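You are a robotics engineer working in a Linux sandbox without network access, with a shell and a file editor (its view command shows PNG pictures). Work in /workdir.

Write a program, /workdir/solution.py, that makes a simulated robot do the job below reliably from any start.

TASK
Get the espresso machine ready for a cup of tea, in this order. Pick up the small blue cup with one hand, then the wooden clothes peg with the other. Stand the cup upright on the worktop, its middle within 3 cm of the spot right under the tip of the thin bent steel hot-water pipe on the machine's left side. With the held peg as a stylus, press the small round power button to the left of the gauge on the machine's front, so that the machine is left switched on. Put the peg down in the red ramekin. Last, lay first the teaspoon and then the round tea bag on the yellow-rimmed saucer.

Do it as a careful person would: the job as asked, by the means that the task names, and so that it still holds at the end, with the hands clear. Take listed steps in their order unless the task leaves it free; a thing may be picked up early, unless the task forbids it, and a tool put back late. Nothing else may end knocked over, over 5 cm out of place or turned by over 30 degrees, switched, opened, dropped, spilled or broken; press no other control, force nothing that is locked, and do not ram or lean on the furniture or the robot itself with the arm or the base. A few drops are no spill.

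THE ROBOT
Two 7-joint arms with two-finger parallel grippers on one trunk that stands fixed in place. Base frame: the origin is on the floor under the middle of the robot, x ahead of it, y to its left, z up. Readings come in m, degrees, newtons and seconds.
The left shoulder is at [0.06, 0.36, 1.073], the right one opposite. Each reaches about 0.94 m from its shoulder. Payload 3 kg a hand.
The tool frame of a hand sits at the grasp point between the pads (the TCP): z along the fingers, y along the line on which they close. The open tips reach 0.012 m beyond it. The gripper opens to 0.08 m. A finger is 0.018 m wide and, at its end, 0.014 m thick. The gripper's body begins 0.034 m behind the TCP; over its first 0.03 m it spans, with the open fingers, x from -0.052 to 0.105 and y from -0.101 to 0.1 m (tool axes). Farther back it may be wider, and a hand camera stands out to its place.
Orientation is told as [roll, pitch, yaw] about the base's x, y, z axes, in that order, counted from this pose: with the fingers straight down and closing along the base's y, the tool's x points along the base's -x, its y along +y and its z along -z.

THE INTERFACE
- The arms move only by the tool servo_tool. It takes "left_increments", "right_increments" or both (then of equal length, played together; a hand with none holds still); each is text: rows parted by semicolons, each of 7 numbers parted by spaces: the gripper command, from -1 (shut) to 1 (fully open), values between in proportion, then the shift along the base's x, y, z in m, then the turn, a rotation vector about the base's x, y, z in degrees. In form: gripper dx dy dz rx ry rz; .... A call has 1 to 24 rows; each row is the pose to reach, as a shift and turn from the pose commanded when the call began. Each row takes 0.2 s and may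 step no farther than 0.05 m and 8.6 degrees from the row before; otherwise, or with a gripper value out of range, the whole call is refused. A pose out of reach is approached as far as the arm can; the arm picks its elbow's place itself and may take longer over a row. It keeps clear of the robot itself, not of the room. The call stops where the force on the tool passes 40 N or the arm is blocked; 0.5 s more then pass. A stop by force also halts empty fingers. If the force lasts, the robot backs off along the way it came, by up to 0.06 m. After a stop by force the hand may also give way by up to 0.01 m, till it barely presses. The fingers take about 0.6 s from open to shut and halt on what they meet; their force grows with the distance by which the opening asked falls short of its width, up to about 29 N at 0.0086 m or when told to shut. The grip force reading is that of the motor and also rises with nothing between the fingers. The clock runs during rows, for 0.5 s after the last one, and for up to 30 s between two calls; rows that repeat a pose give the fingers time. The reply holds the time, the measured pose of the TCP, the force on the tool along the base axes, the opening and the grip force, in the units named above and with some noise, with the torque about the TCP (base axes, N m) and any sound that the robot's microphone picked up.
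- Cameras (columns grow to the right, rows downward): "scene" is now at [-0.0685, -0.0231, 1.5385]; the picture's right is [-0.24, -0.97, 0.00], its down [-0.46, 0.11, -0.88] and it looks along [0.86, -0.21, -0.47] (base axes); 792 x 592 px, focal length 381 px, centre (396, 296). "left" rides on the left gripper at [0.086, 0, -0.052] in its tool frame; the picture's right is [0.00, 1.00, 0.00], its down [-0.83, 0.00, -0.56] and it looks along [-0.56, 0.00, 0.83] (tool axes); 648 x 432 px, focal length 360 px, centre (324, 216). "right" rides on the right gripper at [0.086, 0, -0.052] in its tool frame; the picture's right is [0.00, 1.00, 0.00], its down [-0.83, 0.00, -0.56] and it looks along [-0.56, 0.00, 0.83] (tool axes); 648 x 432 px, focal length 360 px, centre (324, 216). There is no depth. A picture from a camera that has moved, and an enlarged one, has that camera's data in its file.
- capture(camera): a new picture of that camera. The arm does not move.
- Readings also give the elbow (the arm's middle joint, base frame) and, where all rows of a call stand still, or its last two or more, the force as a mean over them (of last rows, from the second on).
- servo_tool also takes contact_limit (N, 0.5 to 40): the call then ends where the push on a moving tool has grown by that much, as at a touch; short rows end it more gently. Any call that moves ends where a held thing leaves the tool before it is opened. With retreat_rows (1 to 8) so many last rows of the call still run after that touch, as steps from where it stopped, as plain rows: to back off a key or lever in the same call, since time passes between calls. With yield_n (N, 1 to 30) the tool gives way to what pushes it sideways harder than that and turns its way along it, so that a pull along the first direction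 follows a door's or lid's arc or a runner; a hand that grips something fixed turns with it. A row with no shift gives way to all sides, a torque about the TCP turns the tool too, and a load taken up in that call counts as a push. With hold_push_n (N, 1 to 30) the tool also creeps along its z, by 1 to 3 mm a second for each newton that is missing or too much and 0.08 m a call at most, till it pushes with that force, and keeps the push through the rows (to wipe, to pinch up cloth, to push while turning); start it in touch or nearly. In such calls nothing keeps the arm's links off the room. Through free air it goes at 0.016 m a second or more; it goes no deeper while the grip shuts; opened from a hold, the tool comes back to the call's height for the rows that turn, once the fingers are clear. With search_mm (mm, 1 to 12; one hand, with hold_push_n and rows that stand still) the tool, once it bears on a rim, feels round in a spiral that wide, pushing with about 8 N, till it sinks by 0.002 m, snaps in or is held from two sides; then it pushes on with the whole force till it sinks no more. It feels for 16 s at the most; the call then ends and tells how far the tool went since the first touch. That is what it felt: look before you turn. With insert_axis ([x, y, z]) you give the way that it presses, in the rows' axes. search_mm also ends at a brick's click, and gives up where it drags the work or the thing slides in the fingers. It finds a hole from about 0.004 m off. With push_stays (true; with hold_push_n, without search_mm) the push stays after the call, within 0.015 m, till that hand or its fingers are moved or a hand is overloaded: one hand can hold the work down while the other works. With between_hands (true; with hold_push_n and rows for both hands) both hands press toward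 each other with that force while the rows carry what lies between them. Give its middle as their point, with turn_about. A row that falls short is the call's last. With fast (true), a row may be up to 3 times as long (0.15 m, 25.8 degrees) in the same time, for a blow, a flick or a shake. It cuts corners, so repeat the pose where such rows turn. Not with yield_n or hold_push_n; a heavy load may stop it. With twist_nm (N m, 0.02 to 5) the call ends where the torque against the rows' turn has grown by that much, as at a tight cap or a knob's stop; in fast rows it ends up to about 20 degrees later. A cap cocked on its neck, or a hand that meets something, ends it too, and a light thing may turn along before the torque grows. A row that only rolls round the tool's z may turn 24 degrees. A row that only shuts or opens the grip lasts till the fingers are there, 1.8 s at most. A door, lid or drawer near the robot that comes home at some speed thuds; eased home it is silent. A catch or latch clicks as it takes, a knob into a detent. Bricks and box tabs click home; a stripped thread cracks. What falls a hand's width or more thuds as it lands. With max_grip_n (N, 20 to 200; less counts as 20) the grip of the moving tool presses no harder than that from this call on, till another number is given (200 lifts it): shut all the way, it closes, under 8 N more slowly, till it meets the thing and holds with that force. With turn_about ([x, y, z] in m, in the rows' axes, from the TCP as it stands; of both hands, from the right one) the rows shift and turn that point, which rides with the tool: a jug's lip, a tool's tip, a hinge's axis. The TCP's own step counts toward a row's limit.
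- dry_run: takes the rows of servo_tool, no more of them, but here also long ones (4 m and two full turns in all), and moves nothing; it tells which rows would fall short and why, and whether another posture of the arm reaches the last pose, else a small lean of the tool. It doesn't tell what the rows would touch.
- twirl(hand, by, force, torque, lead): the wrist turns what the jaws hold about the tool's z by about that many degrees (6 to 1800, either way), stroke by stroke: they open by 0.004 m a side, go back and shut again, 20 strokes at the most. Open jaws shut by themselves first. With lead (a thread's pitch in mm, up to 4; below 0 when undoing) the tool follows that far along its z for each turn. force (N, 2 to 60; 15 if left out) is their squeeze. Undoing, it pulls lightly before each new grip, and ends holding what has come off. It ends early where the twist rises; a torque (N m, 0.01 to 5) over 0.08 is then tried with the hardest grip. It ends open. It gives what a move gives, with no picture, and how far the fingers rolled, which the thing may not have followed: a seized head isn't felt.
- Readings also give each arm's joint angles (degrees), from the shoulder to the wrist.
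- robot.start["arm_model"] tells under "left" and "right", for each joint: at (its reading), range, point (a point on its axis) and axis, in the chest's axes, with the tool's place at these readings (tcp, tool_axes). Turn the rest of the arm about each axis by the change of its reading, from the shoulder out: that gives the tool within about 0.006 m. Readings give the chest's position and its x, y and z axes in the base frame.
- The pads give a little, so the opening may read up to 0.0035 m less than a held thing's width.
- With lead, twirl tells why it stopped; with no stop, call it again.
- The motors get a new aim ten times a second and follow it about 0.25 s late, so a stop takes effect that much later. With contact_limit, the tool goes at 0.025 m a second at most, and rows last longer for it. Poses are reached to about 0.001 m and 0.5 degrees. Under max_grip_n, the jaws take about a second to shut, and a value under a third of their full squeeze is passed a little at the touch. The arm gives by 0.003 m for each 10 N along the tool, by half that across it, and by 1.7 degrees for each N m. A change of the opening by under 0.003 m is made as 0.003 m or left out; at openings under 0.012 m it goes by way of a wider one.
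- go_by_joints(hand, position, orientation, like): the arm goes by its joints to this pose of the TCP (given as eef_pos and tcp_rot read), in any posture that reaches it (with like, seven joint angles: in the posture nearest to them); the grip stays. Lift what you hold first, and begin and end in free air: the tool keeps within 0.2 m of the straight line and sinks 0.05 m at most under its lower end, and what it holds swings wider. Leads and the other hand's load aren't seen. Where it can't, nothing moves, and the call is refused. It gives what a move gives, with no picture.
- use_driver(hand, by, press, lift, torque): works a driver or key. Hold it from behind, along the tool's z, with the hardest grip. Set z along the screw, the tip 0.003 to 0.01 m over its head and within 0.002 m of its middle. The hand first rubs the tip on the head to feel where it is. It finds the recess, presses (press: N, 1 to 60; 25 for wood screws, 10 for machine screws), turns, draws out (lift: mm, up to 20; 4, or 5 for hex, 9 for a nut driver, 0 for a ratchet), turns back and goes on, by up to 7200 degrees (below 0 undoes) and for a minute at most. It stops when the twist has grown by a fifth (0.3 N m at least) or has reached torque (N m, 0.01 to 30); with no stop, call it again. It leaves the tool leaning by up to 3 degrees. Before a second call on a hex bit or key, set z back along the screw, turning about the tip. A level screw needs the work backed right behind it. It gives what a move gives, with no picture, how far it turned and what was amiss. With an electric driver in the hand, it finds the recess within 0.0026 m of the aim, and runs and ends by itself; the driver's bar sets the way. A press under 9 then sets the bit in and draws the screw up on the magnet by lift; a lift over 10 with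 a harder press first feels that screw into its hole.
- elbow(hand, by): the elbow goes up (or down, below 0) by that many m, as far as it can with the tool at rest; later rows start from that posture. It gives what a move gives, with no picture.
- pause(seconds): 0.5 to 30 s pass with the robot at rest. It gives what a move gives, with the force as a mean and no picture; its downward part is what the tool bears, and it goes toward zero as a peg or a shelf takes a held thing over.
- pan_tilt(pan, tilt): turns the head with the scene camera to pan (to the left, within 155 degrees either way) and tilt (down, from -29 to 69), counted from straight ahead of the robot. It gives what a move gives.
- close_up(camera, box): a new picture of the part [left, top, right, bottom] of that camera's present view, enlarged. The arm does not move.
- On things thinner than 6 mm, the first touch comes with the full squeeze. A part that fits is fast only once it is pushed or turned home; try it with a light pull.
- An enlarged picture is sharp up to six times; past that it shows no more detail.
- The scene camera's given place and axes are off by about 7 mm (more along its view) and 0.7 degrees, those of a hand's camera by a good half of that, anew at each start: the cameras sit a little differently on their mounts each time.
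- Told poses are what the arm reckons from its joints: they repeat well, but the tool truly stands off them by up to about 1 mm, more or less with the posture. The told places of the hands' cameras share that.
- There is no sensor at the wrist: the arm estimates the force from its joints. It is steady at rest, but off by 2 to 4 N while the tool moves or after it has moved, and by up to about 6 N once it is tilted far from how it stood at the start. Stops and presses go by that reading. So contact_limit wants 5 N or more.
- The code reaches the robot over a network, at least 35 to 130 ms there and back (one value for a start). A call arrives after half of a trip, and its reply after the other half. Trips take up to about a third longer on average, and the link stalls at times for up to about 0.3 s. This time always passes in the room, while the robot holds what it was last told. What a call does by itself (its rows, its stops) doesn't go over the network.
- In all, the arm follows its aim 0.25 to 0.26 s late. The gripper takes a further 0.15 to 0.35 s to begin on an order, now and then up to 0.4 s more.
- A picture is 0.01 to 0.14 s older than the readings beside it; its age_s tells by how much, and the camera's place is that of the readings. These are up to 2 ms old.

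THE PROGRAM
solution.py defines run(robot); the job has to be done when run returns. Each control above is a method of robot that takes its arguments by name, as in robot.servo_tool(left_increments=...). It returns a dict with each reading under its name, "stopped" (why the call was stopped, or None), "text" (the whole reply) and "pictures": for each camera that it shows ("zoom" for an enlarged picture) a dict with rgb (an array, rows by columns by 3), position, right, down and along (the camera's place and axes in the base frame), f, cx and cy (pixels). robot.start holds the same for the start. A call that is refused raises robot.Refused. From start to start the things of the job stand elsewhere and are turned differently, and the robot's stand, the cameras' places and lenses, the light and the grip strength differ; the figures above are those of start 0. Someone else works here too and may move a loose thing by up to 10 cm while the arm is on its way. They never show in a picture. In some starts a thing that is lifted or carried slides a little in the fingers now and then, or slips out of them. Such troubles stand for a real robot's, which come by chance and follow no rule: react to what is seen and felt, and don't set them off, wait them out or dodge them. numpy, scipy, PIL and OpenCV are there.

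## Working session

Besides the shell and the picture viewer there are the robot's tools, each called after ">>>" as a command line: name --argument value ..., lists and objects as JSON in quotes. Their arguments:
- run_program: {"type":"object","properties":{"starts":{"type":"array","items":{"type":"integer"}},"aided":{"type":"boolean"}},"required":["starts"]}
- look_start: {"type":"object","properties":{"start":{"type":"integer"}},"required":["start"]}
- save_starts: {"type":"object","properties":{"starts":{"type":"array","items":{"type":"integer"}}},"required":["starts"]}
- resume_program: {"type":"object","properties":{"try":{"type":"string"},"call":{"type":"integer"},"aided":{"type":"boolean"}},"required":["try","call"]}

Start 0 reads:
time_s: 0.0
left_eef_pos: [0.3201, 0.1032, 1.4349]
left_tcp_rot: [0.0, 0.1, 0.0]
left_ft_force: [0.0, 0.0, 0.0]
left_moment: [0.0, 0.0, 0.0]
left_opening: 0.08
left_grip_force: 0.1
left_joint angles: [30.9, -20.3, 9.0, 83.6, 3.5, 116.5, 41.0]
left_elbow: [0.025, 0.366, 1.3981]
right_eef_pos: [0.4229, -0.2376, 1.414]
right_tcp_rot: [0.0, 0.0, 0.0]
right_ft_force: [0.0, 0.0, 0.0]
right_moment: [0.0, 0.0, 0.0]
right_opening: 0.08
right_grip_force: 0.2
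right_joint angles: [7.3, -19.9, 7.8, 87.2, 2.9, 112.5, 15.7]
right_elbow: [0.0282, -0.353, 1.3981]
chest position: [-0.0001, 0.0001, 1.073]
chest axes: [[1.0, 0.0, 0.0], [0.0, 1.0, 0.0], [0.0, 0.0, 1.0]]
head pan, tilt: [-13.6, 28.3]
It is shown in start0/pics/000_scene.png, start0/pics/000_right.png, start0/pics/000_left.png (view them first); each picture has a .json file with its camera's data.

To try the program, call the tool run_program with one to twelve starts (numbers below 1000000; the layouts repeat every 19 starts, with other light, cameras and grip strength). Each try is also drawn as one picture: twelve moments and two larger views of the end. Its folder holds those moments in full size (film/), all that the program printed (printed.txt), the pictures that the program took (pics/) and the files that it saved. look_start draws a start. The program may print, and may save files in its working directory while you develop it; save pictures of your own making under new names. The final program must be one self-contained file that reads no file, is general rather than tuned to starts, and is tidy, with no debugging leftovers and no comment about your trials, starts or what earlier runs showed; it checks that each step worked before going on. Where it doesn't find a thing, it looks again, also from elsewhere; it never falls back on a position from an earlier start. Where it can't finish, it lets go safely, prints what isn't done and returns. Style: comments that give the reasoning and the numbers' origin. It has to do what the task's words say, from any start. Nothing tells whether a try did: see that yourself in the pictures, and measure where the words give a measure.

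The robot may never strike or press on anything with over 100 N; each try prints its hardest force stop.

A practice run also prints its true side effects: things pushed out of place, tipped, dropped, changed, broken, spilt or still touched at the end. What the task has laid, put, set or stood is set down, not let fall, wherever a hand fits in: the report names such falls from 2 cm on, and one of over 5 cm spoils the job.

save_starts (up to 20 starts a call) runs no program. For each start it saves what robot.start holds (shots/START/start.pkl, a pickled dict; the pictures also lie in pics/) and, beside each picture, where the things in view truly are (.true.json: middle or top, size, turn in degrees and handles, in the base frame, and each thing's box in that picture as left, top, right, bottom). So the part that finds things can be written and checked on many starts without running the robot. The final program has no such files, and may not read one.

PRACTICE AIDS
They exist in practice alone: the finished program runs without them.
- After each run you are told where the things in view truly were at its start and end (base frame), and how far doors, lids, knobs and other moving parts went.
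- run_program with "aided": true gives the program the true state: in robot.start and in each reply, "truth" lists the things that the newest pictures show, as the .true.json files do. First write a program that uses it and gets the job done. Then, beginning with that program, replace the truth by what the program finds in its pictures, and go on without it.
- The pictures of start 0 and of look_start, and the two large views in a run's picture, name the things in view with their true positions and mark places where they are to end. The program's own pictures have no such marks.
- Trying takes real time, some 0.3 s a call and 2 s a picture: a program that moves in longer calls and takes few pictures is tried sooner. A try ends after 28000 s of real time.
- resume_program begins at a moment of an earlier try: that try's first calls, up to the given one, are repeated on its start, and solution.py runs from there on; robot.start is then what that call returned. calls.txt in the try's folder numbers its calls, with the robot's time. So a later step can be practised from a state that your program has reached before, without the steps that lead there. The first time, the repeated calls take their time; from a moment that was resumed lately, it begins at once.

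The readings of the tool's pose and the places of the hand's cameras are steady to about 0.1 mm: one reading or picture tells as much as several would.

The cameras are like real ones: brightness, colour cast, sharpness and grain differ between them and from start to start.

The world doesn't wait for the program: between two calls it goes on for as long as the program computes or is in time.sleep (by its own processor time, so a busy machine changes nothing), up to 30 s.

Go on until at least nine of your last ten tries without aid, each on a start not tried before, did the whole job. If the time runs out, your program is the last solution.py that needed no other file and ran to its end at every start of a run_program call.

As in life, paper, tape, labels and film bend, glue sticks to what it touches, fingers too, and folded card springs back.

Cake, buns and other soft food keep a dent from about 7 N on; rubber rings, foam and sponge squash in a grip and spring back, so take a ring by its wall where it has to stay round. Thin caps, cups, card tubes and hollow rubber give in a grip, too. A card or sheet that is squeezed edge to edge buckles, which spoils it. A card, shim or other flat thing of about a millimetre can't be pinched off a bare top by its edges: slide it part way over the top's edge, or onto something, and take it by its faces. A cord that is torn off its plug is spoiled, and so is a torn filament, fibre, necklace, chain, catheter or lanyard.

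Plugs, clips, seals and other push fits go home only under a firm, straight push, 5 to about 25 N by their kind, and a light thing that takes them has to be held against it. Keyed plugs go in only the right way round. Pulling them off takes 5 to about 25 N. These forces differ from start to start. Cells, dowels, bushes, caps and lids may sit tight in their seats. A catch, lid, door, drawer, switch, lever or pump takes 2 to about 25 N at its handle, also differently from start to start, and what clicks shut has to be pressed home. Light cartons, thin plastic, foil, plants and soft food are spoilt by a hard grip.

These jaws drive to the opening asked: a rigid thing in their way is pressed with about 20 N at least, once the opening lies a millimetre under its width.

```bash
cd /workdir; ls -laR . | head -50; cat start0/pics/*.json; nproc; free -g; python3 -c "import cv2, scipy, numpy; print(cv2.__version__, scipy.__version__, numpy.__version__)"; pip list 2>/dev/null
```

```text
.:
total 16
drwxr-xr-x  4 agent agent 4096 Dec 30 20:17 .
drwxr-xr-x 22 root  root  4096 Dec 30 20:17 ..
drwxr-xr-x  2 agent agent 4096 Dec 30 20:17 pics
drwxr-xr-x  3 agent agent 4096 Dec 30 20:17 start0

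./pics:
total 8
drwxr-xr-x 2 agent agent 4096 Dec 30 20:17 .
drwxr-xr-x 4 agent agent 4096 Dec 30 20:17 ..

./start0:
total 12
drwxr-xr-x 3 agent agent 4096 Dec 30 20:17 .
drwxr-xr-x 4 agent agent 4096 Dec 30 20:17 ..
drwxr-xr-x 2 agent agent 4096 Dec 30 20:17 pics

./start0/pics:
total 1564
drwxr-xr-x 2 agent agent   4096 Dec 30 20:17 .
drwxr-xr-x 3 agent agent   4096 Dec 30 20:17 ..
-rw-r--r-- 1 agent agent    195 Jan  1  1970 000_left.json
-rw-r--r-- 1 agent agent 432291 Jan  1  1970 000_left.png
-rw-r--r-- 1 agent agent    196 Jan  1  1970 000_right.json
-rw-r--r-- 1 agent agent 434835 Jan  1  1970 000_right.png
-rw-r--r-- 1 agent agent    198 Jan  1  1970 000_scene.json
-rw-r--r-- 1 agent agent 704894 Jan  1  1970 000_scene.png
{"position": [0.2341, 0.1035, 1.4873], "right": [-0.0011, 1.0, 0.0011], "down": [0.8284, 0.0003, 0.5601], "along": [0.5601, 0.0016, -0.8284], "f": 360.1, "cx": 324.0, "cy": 216.0, "age_s": 0.044}{"position": [0.3369, -0.2377, 1.4657], "right": [-0.0014, 1.0, 0.0006], "down": [0.8273, 0.0009, 0.5619], "along": [0.5619, 0.0012, -0.8273], "f": 360.1, "cx": 324.0, "cy": 216.0, "age_s": 0.029}{"position": [-0.0685, -0.0231, 1.5385], "right": [-0.2351, -0.972, 0.0], "down": [-0.4604, 0.1114, -0.8807], "along": [0.856, -0.207, -0.4737], "f": 380.9, "cx": 396.0, "cy": 296.0, "age_s": 0.051}2
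               total        used        free      shared  buff/cache   available
Mem:               3           0           3           0           0           3
Swap:              0           0           0
4.12.0 1.16.1 2.3.5
```

View /workdir/start0/pics/000_scene.png

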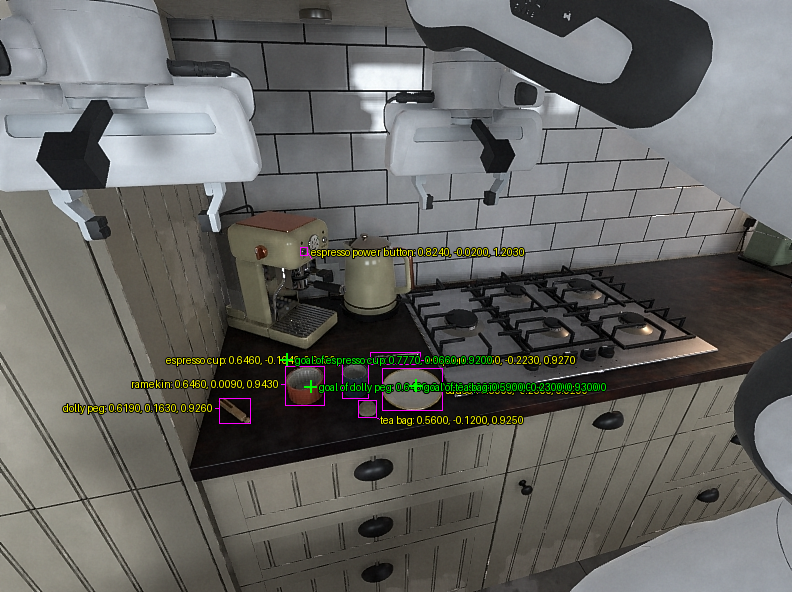

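View /workdir/start0/pics/000_right.png

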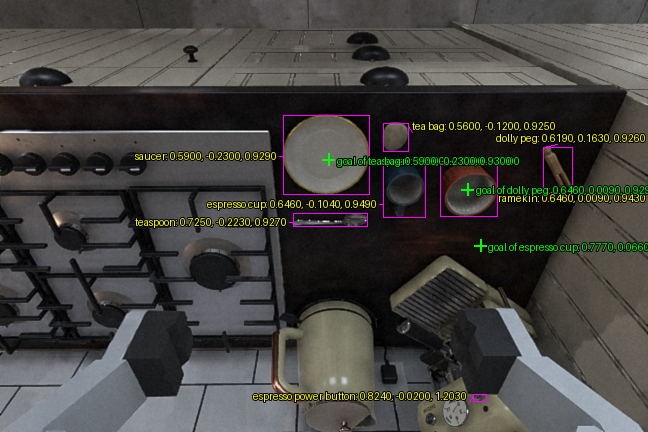

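View /workdir/start0/pics/000_left.png

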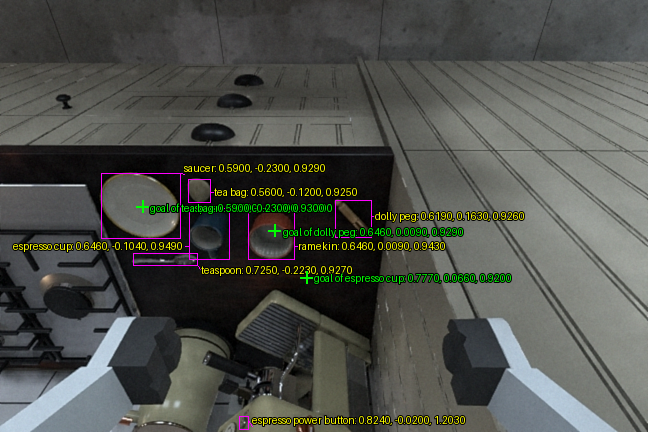

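>>> save_starts --starts '[0,1,2,3,4,5,6,7,8,9,10,11,12,13,14,15,16,17,18]'

```text
shots/0: start.pkl, pics/000_scene.true.json, pics/000_right.true.json, pics/000_left.true.json
shots/1: start.pkl, pics/000_scene.true.json, pics/000_right.true.json, pics/000_left.true.json
shots/2: start.pkl, pics/000_scene.true.json, pics/000_right.true.json, pics/000_left.true.json
shots/3: start.pkl, pics/000_scene.true.json, pics/000_right.true.json, pics/000_left.true.json
shots/4: start.pkl, pics/000_scene.true.json, pics/000_right.true.json, pics/000_left.true.json
shots/5: start.pkl, pics/000_scene.true.json, pics/000_right.true.json, pics/000_left.true.json
shots/6: start.pkl, pics/000_scene.true.json, pics/000_right.true.json, pics/000_left.true.json
shots/7: start.pkl, pics/000_scene.true.json, pics/000_right.true.json, pics/000_left.true.json
shots/8: start.pkl, pics/000_scene.true.json, pics/000_right.true.json, pics/000_left.true.json
shots/9: start.pkl, pics/000_scene.true.json, pics/000_right.true.json, pics/000_left.true.json
shots/10: start.pkl, pics/000_scene.true.json, pics/000_right.true.json, pics/000_left.true.json
shots/11: start.pkl, pics/000_scene.true.json, pics/000_right.true.json, pics/000_left.true.json
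shots/12: start.pkl, pics/000_scene.true.json, pics/000_right.true.json, pics/000_left.true.json
shots/13: start.pkl, pics/000_scene.true.json, pics/000_right.true.json, pics/000_left.true.json
shots/14: start.pkl, pics/000_scene.true.json, pics/000_right.true.json, pics/000_left.true.json
shots/15: start.pkl, pics/000_scene.true.json, pics/000_right.true.json, pics/000_left.true.json
shots/16: start.pkl, pics/000_scene.true.json, pics/000_right.true.json, pics/000_left.true.json
shots/17: start.pkl, pics/000_scene.true.json, pics/000_right.true.json, pics/000_left.true.json
shots/18: start.pkl, pics/000_scene.true.json, pics/000_right.true.json, pics/000_left.true.json
```

```bash
cd /workdir; ls shots/0 shots/0/pics; cat shots/0/pics/000_scene.true.json; echo; python3 -c "
import pickle
d=pickle.load(open('shots/0/start.pkl','rb'))
for k,v in d.items():
    if k=='pictures':
        for c,p in v.items(): print(c,{kk:(vv if kk!='rgb' else vv.shape) for kk,vv in p.items()})
    else: print(k,repr(v))
"
```

```text
shots/0:
pics
start.pkl

shots/0/pics:
000_left.json
000_left.png
000_left.true.json
000_right.json
000_right.png
000_right.true.json
000_scene.json
000_scene.png
000_scene.true.json
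{"time_s": 0.0, "things": [{"name": "espresso cup", "centre": [0.646, -0.104, 0.949], "size": [0.097, 0.058, 0.058], "yaw": 0.0, "tilt": 0, "foot_top_z": [0.92, 0.978], "handles": [[0.687, -0.104, 0.953]], "box": [342, 359, 368, 398]}, {"name": "dolly peg", "centre": [0.619, 0.163, 0.926], "size": [0.014, 0.102, 0.012], "yaw": 130.0, "tilt": 0, "foot_top_z": [0.92, 0.932], "box": [219, 398, 250, 423]}, {"name": "hot water spout spot", "top": [0.777, 0.066, 0.92], "size": [0.06, 0.06], "yaw": 0.0}, {"name": "espresso power button", "centre": [0.824, -0.02, 1.203], "handles": [[0.822, -0.022, 1.203]], "moves": "slides", "axis": [0.62, 0.79, 0.0], "now": -0.0, "shut_open": [0.0, 0.003], "box": [300, 247, 307, 255]}, {"name": "ramekin", "centre": [0.646, 0.009, 0.943], "size": [0.084, 0.084, 0.045], "yaw": -2.0, "tilt": 0, "foot_top_z": [0.92, 0.965], "box": [285, 366, 324, 405]}, {"name": "teaspoon", "centre": [0.725, -0.223, 0.927], "size": [0.14, 0.029, 0.014], "yaw": 96.0, "tilt": 0, "foot_top_z": [0.92, 0.934], "handles": [[0.727, -0.242, 0.927]], "box": [370, 352, 420, 364]}, {"name": "saucer", "centre": [0.59, -0.23, 0.929], "size": [0.14, 0.14, 0.019], "yaw": 0.0, "tilt": 0, "foot_top_z": [0.92, 0.939], "box": [382, 368, 442, 410]}, {"name": "tea bag", "centre": [0.56, -0.12, 0.925], "corners": [[0.553, -0.101, 0.926], [0.537, -0.124, 0.926], [0.568, -0.137, 0.925], [0.582, -0.114, 0.925]], "top_z": 0.931, "box": [358, 400, 376, 417]}]}
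stopped None
text 'time_s: 0.0\nleft_eef_pos: [0.3201, 0.1032, 1.4349]\nleft_tcp_rot: [0.0, 0.1, 0.0]\nleft_ft_force: [0.0, 0.0, 0.0]\nleft_moment: [0.0, 0.0, 0.0]\nleft_opening: 0.08\nleft_grip_force: 0.1\nleft_joint angles: [30.9, -20.3, 9.0, 83.6, 3.5, 116.5, 41.0]\nleft_elbow: [0.025, 0.366, 1.3981]\nright_eef_pos: [0.4229, -0.2376, 1.414]\nright_tcp_rot: [0.0, 0.0, 0.0]\nright_ft_force: [0.0, 0.0, 0.0]\nright_moment: [0.0, 0.0, 0.0]\nright_opening: 0.08\nright_grip_force: 0.2\nright_joint angles: [7.3, -19.9, 7.8, 87.2, 2.9, 112.5, 15.7]\nright_elbow: [0.0282, -0.353, 1.3981]\nchest position: [-0.0001, 0.0001, 1.073]\nchest axes: [[1.0, 0.0, 0.0], [0.0, 1.0, 0.0], [0.0, 0.0, 1.0]]\nhead pan, tilt: [-13.6, 28.3]'
time_s 0.0
left_eef_pos [0.3201, 0.1032, 1.4349]
left_tcp_rot [0.0, 0.1, 0.0]
left_ft_force [0.0, 0.0, 0.0]
left_moment [0.0, 0.0, 0.0]
left_opening 0.08
left_grip_force 0.1
left_joint angles [30.9, -20.3, 9.0, 83.6, 3.5, 116.5, 41.0]
left_elbow [0.025, 0.366, 1.3981]
right_eef_pos [0.4229, -0.2376, 1.414]
right_tcp_rot [0.0, 0.0, 0.0]
right_ft_force [0.0, 0.0, 0.0]
right_moment [0.0, 0.0, 0.0]
right_opening 0.08
right_grip_force 0.2
right_joint angles [7.3, -19.9, 7.8, 87.2, 2.9, 112.5, 15.7]
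right_elbow [0.0282, -0.353, 1.3981]
chest position [-0.0001, 0.0001, 1.073]
chest axes [[1.0, 0.0, 0.0], [0.0, 1.0, 0.0], [0.0, 0.0, 1.0]]
head pan, tilt [-13.6, 28.3]
scene {'position': array([-0.0685, -0.0231,  1.5385]), 'right': array([-0.2351, -0.972 ,  0.    ]), 'down': array([-0.4604,  0.1114, -0.8807]), 'along': array([ 0.856 , -0.207 , -0.4737]), 'f': 380.9, 'cx': 396.0, 'cy': 296.0, 'age_s': 0.051, 'rgb': (592, 792, 3)}
right {'position': array([ 0.3369, -0.2377,  1.4657]), 'right': array([-1.4e-03,  1.0e+00,  6.0e-04]), 'down': array([0.8273, 0.0009, 0.5619]), 'along': array([ 0.5619,  0.0012, -0.8273]), 'f': 360.1, 'cx': 324.0, 'cy': 216.0, 'age_s': 0.029, 'rgb': (432, 648, 3)}
left {'position': array([0.2341, 0.1035, 1.4873]), 'right': array([-0.0011,  1.    ,  0.0011]), 'down': array([8.284e-01, 3.000e-04, 5.601e-01]), 'along': array([ 0.5601,  0.0016, -0.8284]), 'f': 360.1, 'cx': 324.0, 'cy': 216.0, 'age_s': 0.044, 'rgb': (432, 648, 3)}
arm_model {'left': {'at': [30.88, -20.28, 9.04, 83.65, 3.53, 116.49, 40.95], 'range': [[-164.0, 164.0], [-99.0, 99.0], [-164.0, 164.0], [6.0, 174.0], [-164.0, 164.0], [-33.0, 179.0], [-209.0, 119.0]], 'point': [[0.06, 0.36, 0.0], [0.06, 0.36, 0.0], [-0.034, 0.4162, 0.2964], [0.0249, 0.3659, 0.3246], [0.254, 0.1607, 0.569], [0.254, 0.1607, 0.569], [0.3202, 0.1031, 0.4618]], 'axis': [[0.0, 0.0, -1.0], [0.5133, 0.8582, 0.0], [0.2975, -0.1779, -0.938], [0.6334, 0.7719, 0.0545], [-0.677, 0.5869, -0.4441], [0.6553, 0.7554, -0.0008], [0.0021, -0.0008, 1.0]], 'slides': [False, False, False, False, False, False, False], 'tcp': [0.32, 0.1032, 0.3618], 'tool_axes': [[-1.0, -0.0002, 0.0021], [-0.0002, 1.0, 0.0008], [-0.0021, 0.0008, -1.0]]}, 'right': {'at': [7.25, -19.92, 7.79, 87.25, 2.87, 112.48, 15.67], 'range': [[-164.0, 164.0], [-99.0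, 99.0], [-164.0, 164.0], [6.0, 174.0], [-164.0, 164.0], [-33.0, 179.0], [-209.0, 119.0]], 'point': [[0.06, -0.36, 0.0], [0.06, -0.36, 0.0], [-0.0468, -0.3736, 0.2971], [0.028, -0.3528, 0.3249], [0.3382, -0.2615, 0.5479], [0.3382, -0.2615, 0.5479], [0.4229, -0.2377, 0.4409]], 'axis': [[0.0, 0.0, 1.0], [-0.1262, 0.992, 0.0], [-0.338, -0.043, 0.9402], [-0.2514, 0.9668, -0.0462], [0.8897, 0.2496, 0.3824], [-0.2702, 0.9628, 0.0001], [-0.0001, 0.0001, -1.0]], 'slides': [False, False, False, False, False, False, False], 'tcp': [0.4229, -0.2377, 0.3409], 'tool_axes': [[-1.0, -0.0001, 0.0001], [-0.0001, 1.0, 0.0001], [-0.0001, 0.0001, -1.0]]}}
```

```bash
cd /workdir; mkdir -p dev; cat > dev/summ.py <<'E'
import pickle,json,sys,glob
import numpy as np
for s in sorted(int(p.split('/')[1]) for p in glob.glob('shots/*')):
    d=pickle.load(open(f'shots/{s}/start.pkl','rb'))
    T={}
    for c in ['scene','left','right']:
        for t in json.load(open(f'shots/{s}/pics/000_{c}.true.json'))['things']:
            T[t['name']]=t
    print(s,'L',d['left_eef_pos'],d['left_tcp_rot'],'R',d['right_eef_pos'],d['right_tcp_rot'],d['head pan, tilt'],d['chest position'],d['pictures']['scene']['f'],d['pictures']['left']['f'])
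    for n,t in T.items():
        print('    ',n,t.get('centre',t.get('top')),t.get('size'),t.get('yaw'),t.get('axis',''),t.get('handles',''), t.get('now',''))
E
python3 dev/summ.py
```

```text
0 L [0.3201, 0.1032, 1.4349] [0.0, 0.1, 0.0] R [0.4229, -0.2376, 1.414] [0.0, 0.0, 0.0] [-13.6, 28.3] [-0.0001, 0.0001, 1.073] 380.9 360.1
     espresso cup [0.646, -0.104, 0.949] [0.097, 0.058, 0.058] 0.0  [[0.687, -0.104, 0.953]] 
     dolly peg [0.619, 0.163, 0.926] [0.014, 0.102, 0.012] 130.0   
     hot water spout spot [0.777, 0.066, 0.92] [0.06, 0.06] 0.0   
     espresso power button [0.824, -0.02, 1.203] None None [0.62, 0.79, 0.0] [[0.822, -0.022, 1.203]] -0.0
     ramekin [0.646, 0.009, 0.943] [0.084, 0.084, 0.045] -2.0   
     teaspoon [0.725, -0.223, 0.927] [0.14, 0.029, 0.014] 96.0  [[0.727, -0.242, 0.927]] 
     saucer [0.59, -0.23, 0.929] [0.14, 0.14, 0.019] 0.0   
     tea bag [0.56, -0.12, 0.925] None None   
1 L [0.3185, 0.1055, 1.4386] [0.0, 0.0, -0.1] R [0.42, -0.2431, 1.429] [0.0, 0.1, 0.0] [1.4, 27.7] [0.0002, 0.0002, 1.073] 352.3 360.1
     espresso cup [0.699, -0.11, 0.949] [0.097, 0.058, 0.058] 0.0  [[0.74, -0.11, 0.953]] 
     dolly peg [0.6, 0.149, 0.926] [0.014, 0.102, 0.012] 0.0   
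     hot water spout spot [0.777, 0.066, 0.92] [0.06, 0.06] 0.0   
     espresso power button [0.824, -0.02, 1.203] None None [0.62, 0.79, 0.0] [[0.822, -0.022, 1.203]] -0.0
     ramekin [0.57, 0.02, 0.943] [0.084, 0.084, 0.045] 0.0   
     teaspoon [0.72, -0.24, 0.927] [0.14, 0.029, 0.014] 0.0  [[0.701, -0.24, 0.927]] 
     saucer [0.59, -0.23, 0.929] [0.14, 0.14, 0.019] 0.0   
     tea bag [0.56, -0.12, 0.925] None None   
2 L [0.4366, 0.2116, 1.3945] [0.0, 0.0, 0.0] R [0.395, -0.112, 1.4194] [0.0, 0.0, 0.0] [4.9, 35.8] [0.0, 0.0, 1.0732] 337.5 360.1
     espresso cup [0.684, 0.041, 0.949] [0.097, 0.058, 0.058] 0.0  [[0.725, 0.041, 0.953]] 
     dolly peg [0.713, 0.214, 0.926] [0.014, 0.102, 0.012] -157.0   
     hot water spout spot [0.777, 0.116, 0.92] [0.06, 0.06] 0.0   
     espresso power button [0.824, 0.03, 1.203] None None [0.62, 0.79, 0.0] [[0.822, 0.028, 1.203]] -0.0
     ramekin [0.527, 0.203, 0.943] [0.084, 0.084, 0.045] -85.0   
     teaspoon [0.748, -0.168, 0.927] [0.14, 0.029, 0.014] 26.0  [[0.731, -0.177, 0.927]] 
     saucer [0.59, -0.18, 0.929] [0.14, 0.14, 0.019] 0.0   
     tea bag [0.56, -0.07, 0.925] None None   
     fridge door [0.511, 0.624, 1.486] None None [0.0, 0.0, 1.0] [[0.472, 0.895, 0.93]] 0.0
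3 L [0.4715, 0.2745, 1.3657] [0.0, 0.0, 0.0] R [0.4706, -0.1205, 1.3805] [0.1, 0.0, -0.1] [5.3, 26.9] [0.0, -0.0001, 1.0732] 389.6 360.1
     espresso cup [0.739, 0.068, 0.949] [0.097, 0.058, 0.058] 0.0  [[0.78, 0.068, 0.953]] 
     dolly peg [0.748, 0.182, 0.926] [0.014, 0.102, 0.012] 32.0   
     hot water spout spot [0.827, 0.116, 0.92] [0.06, 0.06] 0.0   
     espresso power button [0.874, 0.03, 1.203] None None [0.62, 0.79, 0.0] [[0.872, 0.028, 1.203]] -0.0
     ramekin [0.581, 0.162, 0.943] [0.084, 0.084, 0.045] 104.0   
     teaspoon [0.826, -0.178, 0.927] [0.14, 0.029, 0.014] -126.0  [[0.837, -0.162, 0.927]] 
     saucer [0.64, -0.18, 0.929] [0.14, 0.14, 0.019] 0.0   
     tea bag [0.61, -0.07, 0.925] None None   
     fridge door [0.561, 0.624, 1.486] None None [0.0, 0.0, 1.0] [[0.522, 0.895, 0.93]] 0.0
4 L [0.4705, 0.1181, 1.3642] [0.0, 0.0, 0.0] R [0.3728, -0.1706, 1.4431] [0.0, -0.1, 0.1] [-9.3, 34.2] [0.0001, -0.0001, 1.0731] 313.6 360.1
     espresso cup [0.783, -0.16, 0.949] [0.097, 0.058, 0.058] 0.0  [[0.824, -0.16, 0.953]] 
     dolly peg [0.764, 0.065, 0.926] [0.014, 0.102, 0.012] -148.0   
     hot water spout spot [0.877, 0.016, 0.92] [0.06, 0.06] 0.0   
     ramekin [0.669, -0.067, 0.943] [0.084, 0.084, 0.045] 105.0   
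     teaspoon [0.867, -0.269, 0.927] [0.14, 0.029, 0.014] 158.0  [[0.885, -0.276, 0.927]] 
     saucer [0.69, -0.28, 0.929] [0.14, 0.14, 0.019] 0.0   
     tea bag [0.66, -0.17, 0.925] None None   
     fridge door [0.611, 0.524, 1.486] None None [0.0, 0.0, 1.0] [[0.572, 0.795, 0.93]] 0.0
5 L [0.3251, 0.0847, 1.4393] [0.0, 0.0, 0.0] R [0.413, -0.2546, 1.414] [0.0, 0.0, 0.0] [-13.9, 25.4] [-0.0002, -0.0, 1.073] 369.8 360.1
     espresso cup [0.868, -0.159, 0.949] [0.097, 0.058, 0.058] 0.0  [[0.909, -0.159, 0.953]] 
     dolly peg [0.778, 0.085, 0.926] [0.014, 0.102, 0.012] -3.0   
     hot water spout spot [0.877, 0.066, 0.92] [0.06, 0.06] 0.0   
     ramekin [0.678, -0.015, 0.943] [0.084, 0.084, 0.045] 164.0   
     teaspoon [0.864, -0.224, 0.927] [0.14, 0.029, 0.014] 175.0  [[0.883, -0.226, 0.927]] 
     saucer [0.69, -0.23, 0.929] [0.14, 0.14, 0.019] 0.0   
     tea bag [0.66, -0.12, 0.925] None None   
6 L [0.3841, 0.1453, 1.4146] [0.0, 0.1, 0.0] R [0.3852, -0.1415, 1.4342] [0.1, 0.1, 0.0] [-13.5, 36.3] [0.0002, -0.0002, 1.0732] 387.1 360.1
     espresso cup [0.774, -0.124, 0.949] [0.097, 0.058, 0.058] 0.0  [[0.815, -0.124, 0.953]] 
     dolly peg [0.718, 0.137, 0.926] [0.014, 0.102, 0.012] 143.0   
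     hot water spout spot [0.827, 0.116, 0.92] [0.06, 0.06] 0.0   
     espresso power button [0.874, 0.03, 1.203] None None [0.62, 0.79, 0.0] [[0.872, 0.028, 1.203]] -0.0
     ramekin [0.608, 0.044, 0.943] [0.084, 0.084, 0.045] 79.0   
     teaspoon [0.799, -0.21, 0.927] [0.14, 0.029, 0.014] -15.0  [[0.78, -0.205, 0.927]] 
     saucer [0.64, -0.18, 0.929] [0.14, 0.14, 0.019] 0.0   
     tea bag [0.61, -0.07, 0.925] None None   
7 L [0.4606, 0.1525, 1.375] [0.0, 0.0, 0.0] R [0.5019, -0.1911, 1.3712] [0.1, -0.1, 0.0] [-18.6, 32.9] [0.0, -0.0001, 1.073] 299.9 360.1
     espresso cup [0.679, -0.106, 0.949] [0.097, 0.058, 0.058] 0.0  [[0.72, -0.106, 0.953]] 
     dolly peg [0.656, 0.101, 0.926] [0.014, 0.102, 0.012] 30.0   
     hot water spout spot [0.777, 0.066, 0.92] [0.06, 0.06] 0.0   
     espresso power button [0.824, -0.02, 1.203] None None [0.62, 0.79, 0.0] [[0.822, -0.022, 1.203]] -0.0
     ramekin [0.527, 0.104, 0.943] [0.084, 0.084, 0.045] -107.0   
     teaspoon [0.773, -0.248, 0.927] [0.14, 0.029, 0.014] 78.0  [[0.769, -0.267, 0.927]] 
     saucer [0.59, -0.23, 0.929] [0.14, 0.14, 0.019] 0.0   
     tea bag [0.56, -0.12, 0.925] None None   
     hot water dial [0.841, 0.08, 1.203] None None [0.79, -0.62, 0.0] [[0.836, 0.084, 1.203]] 0.0
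     fridge door [0.511, 0.574, 1.486] None None [0.0, 0.0, 1.0] [[0.472, 0.845, 0.93]] 0.0
     brew button [0.895, -0.075, 1.203] None None [0.62, 0.79, 0.0] [[0.893, -0.078, 1.203]] -0.0
8 L [0.4397, 0.2044, 1.4244] [-0.1, 0.1, -0.1] R [0.4018, -0.0834, 1.3917] [0.0, 0.0, 0.0] [-5.2, 40.2] [0.0, 0.0, 1.0731] 387.5 360.1
     espresso cup [0.665, 0.058, 0.949] [0.097, 0.058, 0.058] 0.0  [[0.706, 0.058, 0.953]] 
     dolly peg [0.648, 0.21, 0.926] [0.014, 0.102, 0.012] -121.0   
     hot water spout spot [0.777, 0.166, 0.92] [0.06, 0.06] 0.0   
     espresso power button [0.824, 0.08, 1.203] None None [0.62, 0.79, 0.0] [[0.822, 0.078, 1.203]] -0.0
     ramekin [0.526, 0.163, 0.943] [0.084, 0.084, 0.045] 96.0   
     teaspoon [0.763, -0.133, 0.927] [0.14, 0.029, 0.014] 105.0  [[0.768, -0.152, 0.927]] 
     saucer [0.553, -0.149, 0.929] [0.14, 0.14, 0.019] -82.0   
     tea bag [0.56, -0.02, 0.925] None None   
9 L [0.4311, 0.2219, 1.4333] [0.0, 0.0, 0.0] R [0.4319, -0.2207, 1.3784] [-0.1, 0.0, 0.1] [4.9, 39.9] [-0.0001, -0.0, 1.0729] 347.8 360.1
     espresso cup [0.786, -0.218, 0.949] [0.097, 0.058, 0.058] 0.0  [[0.827, -0.218, 0.953]] 
     dolly peg [0.734, 0.217, 0.926] [0.014, 0.102, 0.012] 163.0   
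     hot water spout spot [0.827, 0.116, 0.92] [0.06, 0.06] 0.0   
     espresso power button [0.874, 0.03, 1.203] None None [0.62, 0.79, 0.0] [[0.872, 0.028, 1.203]] -0.0
     ramekin [0.572, 0.146, 0.943] [0.084, 0.084, 0.045] 87.0   
     teaspoon [0.816, -0.141, 0.927] [0.14, 0.029, 0.014] -176.0  [[0.835, -0.14, 0.927]] 
     saucer [0.64, -0.18, 0.929] [0.14, 0.14, 0.019] 0.0   
     tea bag [0.61, -0.07, 0.925] None None   
     fridge door [0.561, 0.624, 1.486] None None [0.0, 0.0, 1.0] [[0.522, 0.895, 0.93]] 0.0
10 L [0.395, 0.1114, 1.4051] [0.0, 0.0, 0.0] R [0.4574, -0.162, 1.3621] [0.0, 0.0, 0.0] [1.1, 39.9] [-0.0001, -0.0001, 1.0729] 319.6 360.1
     espresso cup [0.719, -0.072, 0.949] [0.097, 0.058, 0.058] 0.0  [[0.76, -0.072, 0.953]] 
     dolly peg [0.683, 0.118, 0.926] [0.014, 0.102, 0.012] 17.0   
     hot water spout spot [0.827, 0.066, 0.92] [0.06, 0.06] 0.0   
     ramekin [0.588, 0.013, 0.943] [0.084, 0.084, 0.045] 17.0   
     teaspoon [0.797, -0.225, 0.927] [0.14, 0.029, 0.014] 33.0  [[0.781, -0.236, 0.927]] 
     saucer [0.64, -0.23, 0.929] [0.14, 0.14, 0.019] 0.0   
     tea bag [0.61, -0.12, 0.925] None None   
11 L [0.4362, 0.212, 1.4234] [0.0, 0.0, -0.1] R [0.4662, -0.1332, 1.358] [0.0, 0.0, 0.0] [-10.6, 25.1] [-0.0002, 0.0001, 1.073] 369.2 360.1
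     espresso cup [0.749, -0.06, 0.949] [0.097, 0.058, 0.058] 0.0  [[0.79, -0.06, 0.953]] 
     dolly peg [0.65, 0.199, 0.926] [0.014, 0.102, 0.012] 0.0   
     hot water spout spot [0.827, 0.116, 0.92] [0.06, 0.06] 0.0   
     espresso power button [0.874, 0.03, 1.203] None None [0.62, 0.79, 0.0] [[0.872, 0.028, 1.203]] -0.0
     ramekin [0.62, 0.07, 0.943] [0.084, 0.084, 0.045] 0.0   
     teaspoon [0.77, -0.19, 0.927] [0.14, 0.029, 0.014] 0.0  [[0.751, -0.19, 0.927]] 
     saucer [0.64, -0.18, 0.929] [0.14, 0.14, 0.019] 0.0   
     tea bag [0.61, -0.07, 0.925] None None   
     fridge door [0.561, 0.624, 1.486] None None [0.0, 0.0, 1.0] [[0.522, 0.895, 0.93]] 0.0
12 L [0.5012, 0.16, 1.3621] [0.0, 0.0, 0.0] R [0.4288, -0.2283, 1.3943] [0.0, 0.0, -0.2] [5.6, 40.0] [-0.0001, -0.0001, 1.0729] 334.0 360.1
     espresso cup [0.713, -0.166, 0.949] [0.097, 0.058, 0.058] 0.0  [[0.754, -0.166, 0.953]] 
     dolly peg [0.702, 0.076, 0.926] [0.014, 0.102, 0.012] 50.0   
     hot water spout spot [0.827, 0.016, 0.92] [0.06, 0.06] 0.0   
     espresso power button [0.874, -0.07, 1.203] None None [0.62, 0.79, 0.0] [[0.872, -0.072, 1.203]] -0.0
     ramekin [0.65, -0.038, 0.943] [0.084, 0.084, 0.045] -176.0   
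     teaspoon [0.808, -0.266, 0.927] [0.14, 0.029, 0.014] 84.0  [[0.806, -0.285, 0.927]] 
     saucer [0.64, -0.28, 0.929] [0.14, 0.14, 0.019] 0.0   
     tea bag [0.61, -0.17, 0.925] None None   
     fridge door [0.561, 0.524, 1.486] None None [0.0, 0.0, 1.0] [[0.522, 0.795, 0.93]] 0.0
     hot water dial [0.891, 0.03, 1.203] None None [0.79, -0.62, 0.0] [[0.886, 0.034, 1.203]] 0.0
13 L [0.4894, 0.1856, 1.3694] [0.0, 0.0, 0.0] R [0.376, -0.1653, 1.4397] [0.0, 0.0, 0.0] [5.1, 36.1] [-0.0001, 0.0, 1.073] 379.9 360.1
     espresso cup [0.715, -0.063, 0.949] [0.097, 0.058, 0.058] 0.0  [[0.756, -0.063, 0.953]] 
     dolly peg [0.725, 0.162, 0.926] [0.014, 0.102, 0.012] -33.0   
     hot water spout spot [0.827, 0.116, 0.92] [0.06, 0.06] 0.0   
     espresso power button [0.874, 0.03, 1.203] None None [0.62, 0.79, 0.0] [[0.872, 0.028, 1.203]] -0.0
     ramekin [0.601, 0.173, 0.943] [0.084, 0.084, 0.045] -44.0   
     teaspoon [0.77, -0.19, 0.927] [0.14, 0.029, 0.014] 0.0  [[0.751, -0.19, 0.927]] 
     saucer [0.64, -0.18, 0.929] [0.14, 0.14, 0.019] 0.0   
     tea bag [0.61, -0.07, 0.925] None None   
     hot water dial [0.891, 0.13, 1.203] None None [0.79, -0.62, 0.0] [[0.886, 0.134, 1.203]] 0.0
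14 L [0.4181, 0.2462, 1.3515] [0.0, 0.0, 0.0] R [0.4635, -0.1433, 1.3582] [0.0, 0.0, 0.0] [1.3, 37.0] [0.0, 0.0001, 1.0729] 334.2 360.1
     espresso cup [0.71, -0.056, 0.949] [0.097, 0.058, 0.058] 0.0  [[0.751, -0.056, 0.953]] 
     dolly peg [0.724, 0.131, 0.926] [0.014, 0.102, 0.012] -47.0   
     hot water spout spot [0.827, 0.116, 0.92] [0.06, 0.06] 0.0   
     ramekin [0.617, 0.212, 0.943] [0.084, 0.084, 0.045] 82.0   
     teaspoon [0.764, -0.152, 0.927] [0.14, 0.029, 0.014] 35.0  [[0.748, -0.163, 0.927]] 
     saucer [0.597, -0.205, 0.929] [0.14, 0.14, 0.019] 9.0   
     tea bag [0.61, -0.07, 0.925] None None   
     fridge door [0.561, 0.624, 1.486] None None [0.0, 0.0, 1.0] [[0.522, 0.895, 0.93]] 0.0
15 L [0.4073, 0.263, 1.4015] [0.0, -0.1, -0.1] R [0.3246, -0.0858, 1.4249] [0.0, 0.2, 0.2] [-6.8, 28.8] [-0.0, 0.0, 1.0729] 407.0 360.1
     espresso cup [0.684, 0.091, 0.949] [0.097, 0.058, 0.058] 0.0  [[0.725, 0.091, 0.953]] 
     dolly peg [0.694, 0.229, 0.926] [0.014, 0.102, 0.012] 122.0   
     hot water spout spot [0.777, 0.166, 0.92] [0.06, 0.06] 0.0   
     espresso power button [0.824, 0.08, 1.203] None None [0.62, 0.79, 0.0] [[0.822, 0.078, 1.203]] -0.0
     ramekin [0.554, 0.174, 0.943] [0.084, 0.084, 0.045] -112.0   
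     teaspoon [0.749, -0.08, 0.927] [0.14, 0.029, 0.014] -145.0  [[0.765, -0.069, 0.927]] 
     saucer [0.59, -0.13, 0.929] [0.14, 0.14, 0.019] 0.0   
     tea bag [0.56, -0.02, 0.925] None None   
     fridge door [0.511, 0.674, 1.486] None None [0.0, 0.0, 1.0] [[0.472, 0.945, 0.93]] 0.0
16 L [0.3952, 0.1097, 1.3983] [0.0, 0.0, 0.0] R [0.4277, -0.2297, 1.3589] [0.0, -0.1, 0.0] [0.2, 35.6] [0.0001, 0.0, 1.073] 310.6 360.1
     espresso cup [0.727, -0.153, 0.949] [0.097, 0.058, 0.058] 0.0  [[0.768, -0.153, 0.953]] 
     dolly peg [0.64, 0.119, 0.926] [0.014, 0.102, 0.012] 44.0   
     hot water spout spot [0.777, 0.066, 0.92] [0.06, 0.06] 0.0   
     espresso power button [0.824, -0.02, 1.203] None None [0.62, 0.79, 0.0] [[0.822, -0.022, 1.203]] -0.0
     ramekin [0.651, -0.042, 0.943] [0.084, 0.084, 0.045] -33.0   
     teaspoon [0.766, -0.287, 0.927] [0.14, 0.029, 0.014] 177.0  [[0.785, -0.288, 0.927]] 
     saucer [0.59, -0.23, 0.929] [0.14, 0.14, 0.019] 0.0   
     tea bag [0.56, -0.12, 0.925] None None   
17 L [0.4682, 0.1271, 1.3527] [0.0, 0.0, 0.0] R [0.5246, -0.2253, 1.3542] [0.0, 0.0, 0.0] [4.1, 35.1] [0.0, 0.0001, 1.0731] 357.2 360.1
     espresso cup [0.75, -0.281, 0.949] [0.097, 0.058, 0.058] 0.0  [[0.791, -0.281, 0.953]] 
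     dolly peg [0.619, 0.164, 0.926] [0.014, 0.102, 0.012] 34.0   
     hot water spout spot [0.777, 0.066, 0.92] [0.06, 0.06] 0.0   
     espresso power button [0.824, -0.02, 1.203] None None [0.62, 0.79, 0.0] [[0.822, -0.022, 1.203]] -0.0
     ramekin [0.638, -0.08, 0.943] [0.084, 0.084, 0.045] 144.0   
     teaspoon [0.759, -0.215, 0.927] [0.14, 0.029, 0.014] -172.0  [[0.778, -0.212, 0.927]] 
     saucer [0.59, -0.23, 0.929] [0.14, 0.14, 0.019] 0.0   
     tea bag [0.56, -0.12, 0.925] None None   
     hot water dial [0.841, 0.08, 1.203] None None [0.79, -0.62, 0.0] [[0.836, 0.084, 1.203]] 0.0
18 L [0.3913, 0.1244, 1.4114] [0.0, 0.0, 0.0] R [0.4746, -0.2413, 1.3745] [0.0, 0.0, 0.1] [-14.6, 27.4] [0.0001, -0.0, 1.073] 397.7 360.1
     espresso cup [0.708, -0.129, 0.949] [0.097, 0.058, 0.058] 0.0  [[0.749, -0.129, 0.953]] 
     dolly peg [0.636, 0.111, 0.926] [0.014, 0.102, 0.012] -157.0   
     hot water spout spot [0.827, 0.016, 0.92] [0.06, 0.06] 0.0   
     espresso power button [0.874, -0.07, 1.203] None None [0.62, 0.79, 0.0] [[0.872, -0.072, 1.203]] -0.0
     ramekin [0.585, -0.018, 0.943] [0.084, 0.084, 0.045] 20.0   
     teaspoon [0.788, -0.274, 0.927] [0.14, 0.029, 0.014] 98.0  [[0.791, -0.293, 0.927]] 
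     saucer [0.606, -0.299, 0.929] [0.14, 0.14, 0.019] -174.0   
     tea bag [0.61, -0.17, 0.925] None None   
     fridge door [0.561, 0.524, 1.486] None None [0.0, 0.0, 1.0] [[0.522, 0.795, 0.93]] 0.0
```

```bash
cd /workdir; cat > dev/mont.py <<'E'
import sys,cv2,numpy as np
out=sys.argv[1]; cols=int(sys.argv[2]); sc=float(sys.argv[3]); fs=sys.argv[4:]
ims=[]
for f in fs:
    im=cv2.imread(f); im=cv2.resize(im,None,fx=sc,fy=sc,interpolation=cv2.INTER_AREA if sc<1 else cv2.INTER_CUBIC)
    cv2.putText(im,f[-34:],(3,14),0,0.45,(0,255,255),1); ims.append(im)
h=max(i.shape[0] for i in ims); w=max(i.shape[1] for i in ims)
rows=(len(ims)+cols-1)//cols
M=np.zeros((rows*h,cols*w,3),np.uint8)
for k,i in enumerate(ims): M[k//cols*h:k//cols*h+i.shape[0],k%cols*w:k%cols*w+i.shape[1]]=i
cv2.imwrite(out,M)
E
python3 dev/mont.py dev/m1.png 3 0.8 shots/{1,2,3,4,5,6,7,8,9}/pics/000_scene.png
```

```text
(no output)
```

View /workdir/dev/m1.png

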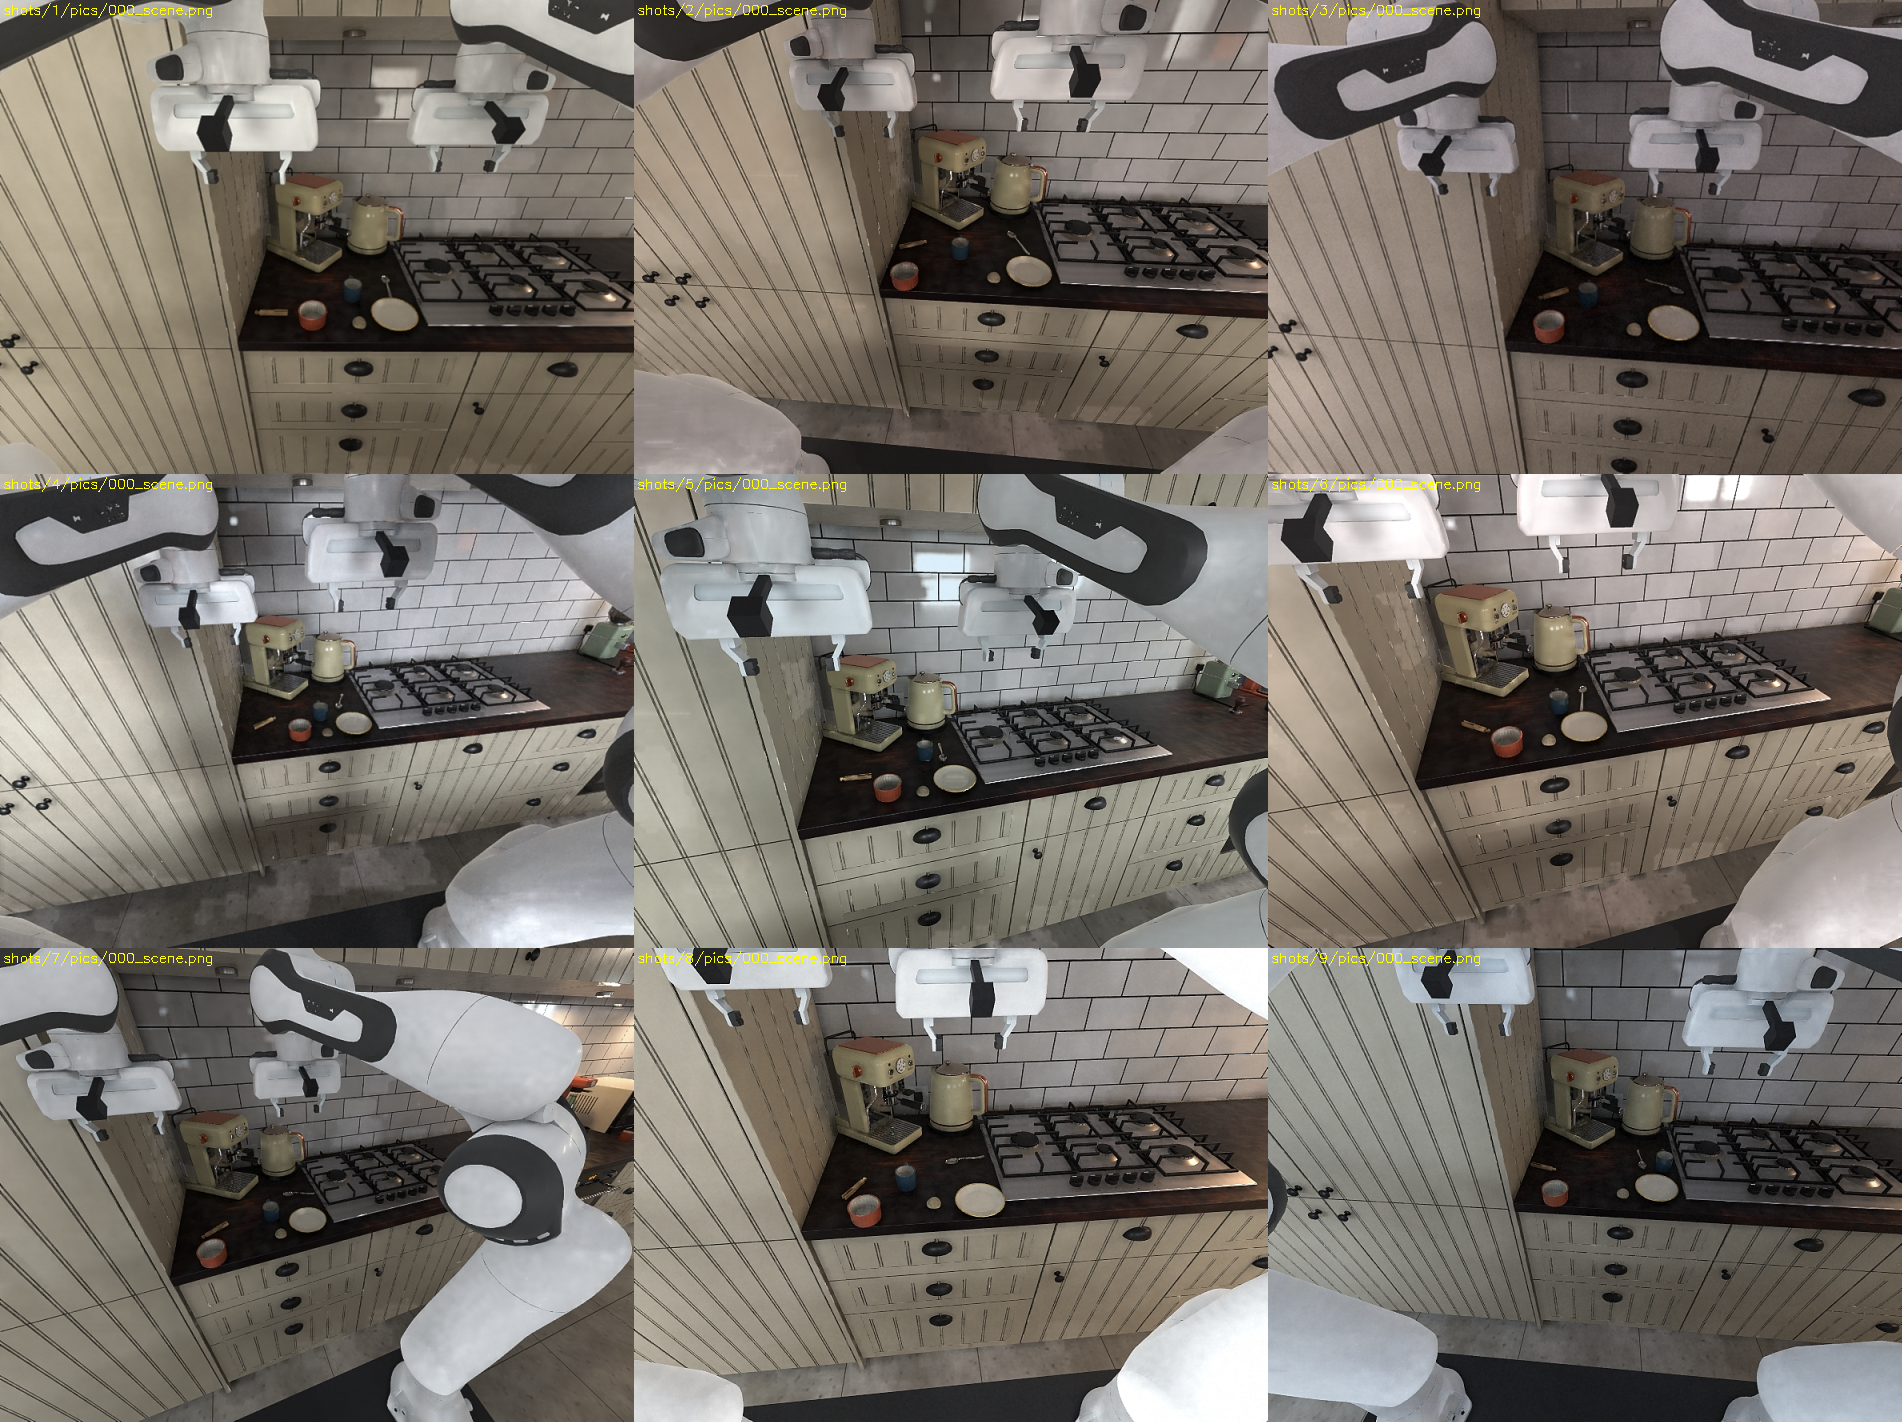

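```bash
cd /workdir; cat > solution.py <<'E'
import numpy as np, pickle
def run(robot):
    for box in ([200,190,380,350],[280,220,350,290],[250,260,350,350],[200,340,460,440],[210,385,270,430],[335,345,425,420]):
        r=robot.close_up(camera='scene',box=box)
        print(r['text']); print({k:(v if k!='rgb' else v.shape) for k,v in r['pictures']['zoom'].items()})
    r=robot.capture(camera='left'); print(r['text'], r.keys())
    r=robot.servo_tool(right_increments='1 0 0 -0.02 0 0 0')
    print(r['text'], r.keys(), r['pictures'].keys())
    r=robot.dry_run(right_increments='1 0.3 0 -0.02 0 0 0;1 0.6 0 -0.3 0 0 0')
    print(r['text'], r.keys())
    r=robot.pause(seconds=0.5); print(r['text'], r.keys())
    r=robot.pan_tilt(pan=0,tilt=30); print(r['text'], r.keys(), r['pictures'].keys())
    print(robot.start.get('truth'))
    print([a for a in dir(robot) if not a.startswith('__')])
E
```

```text
(no output)
```

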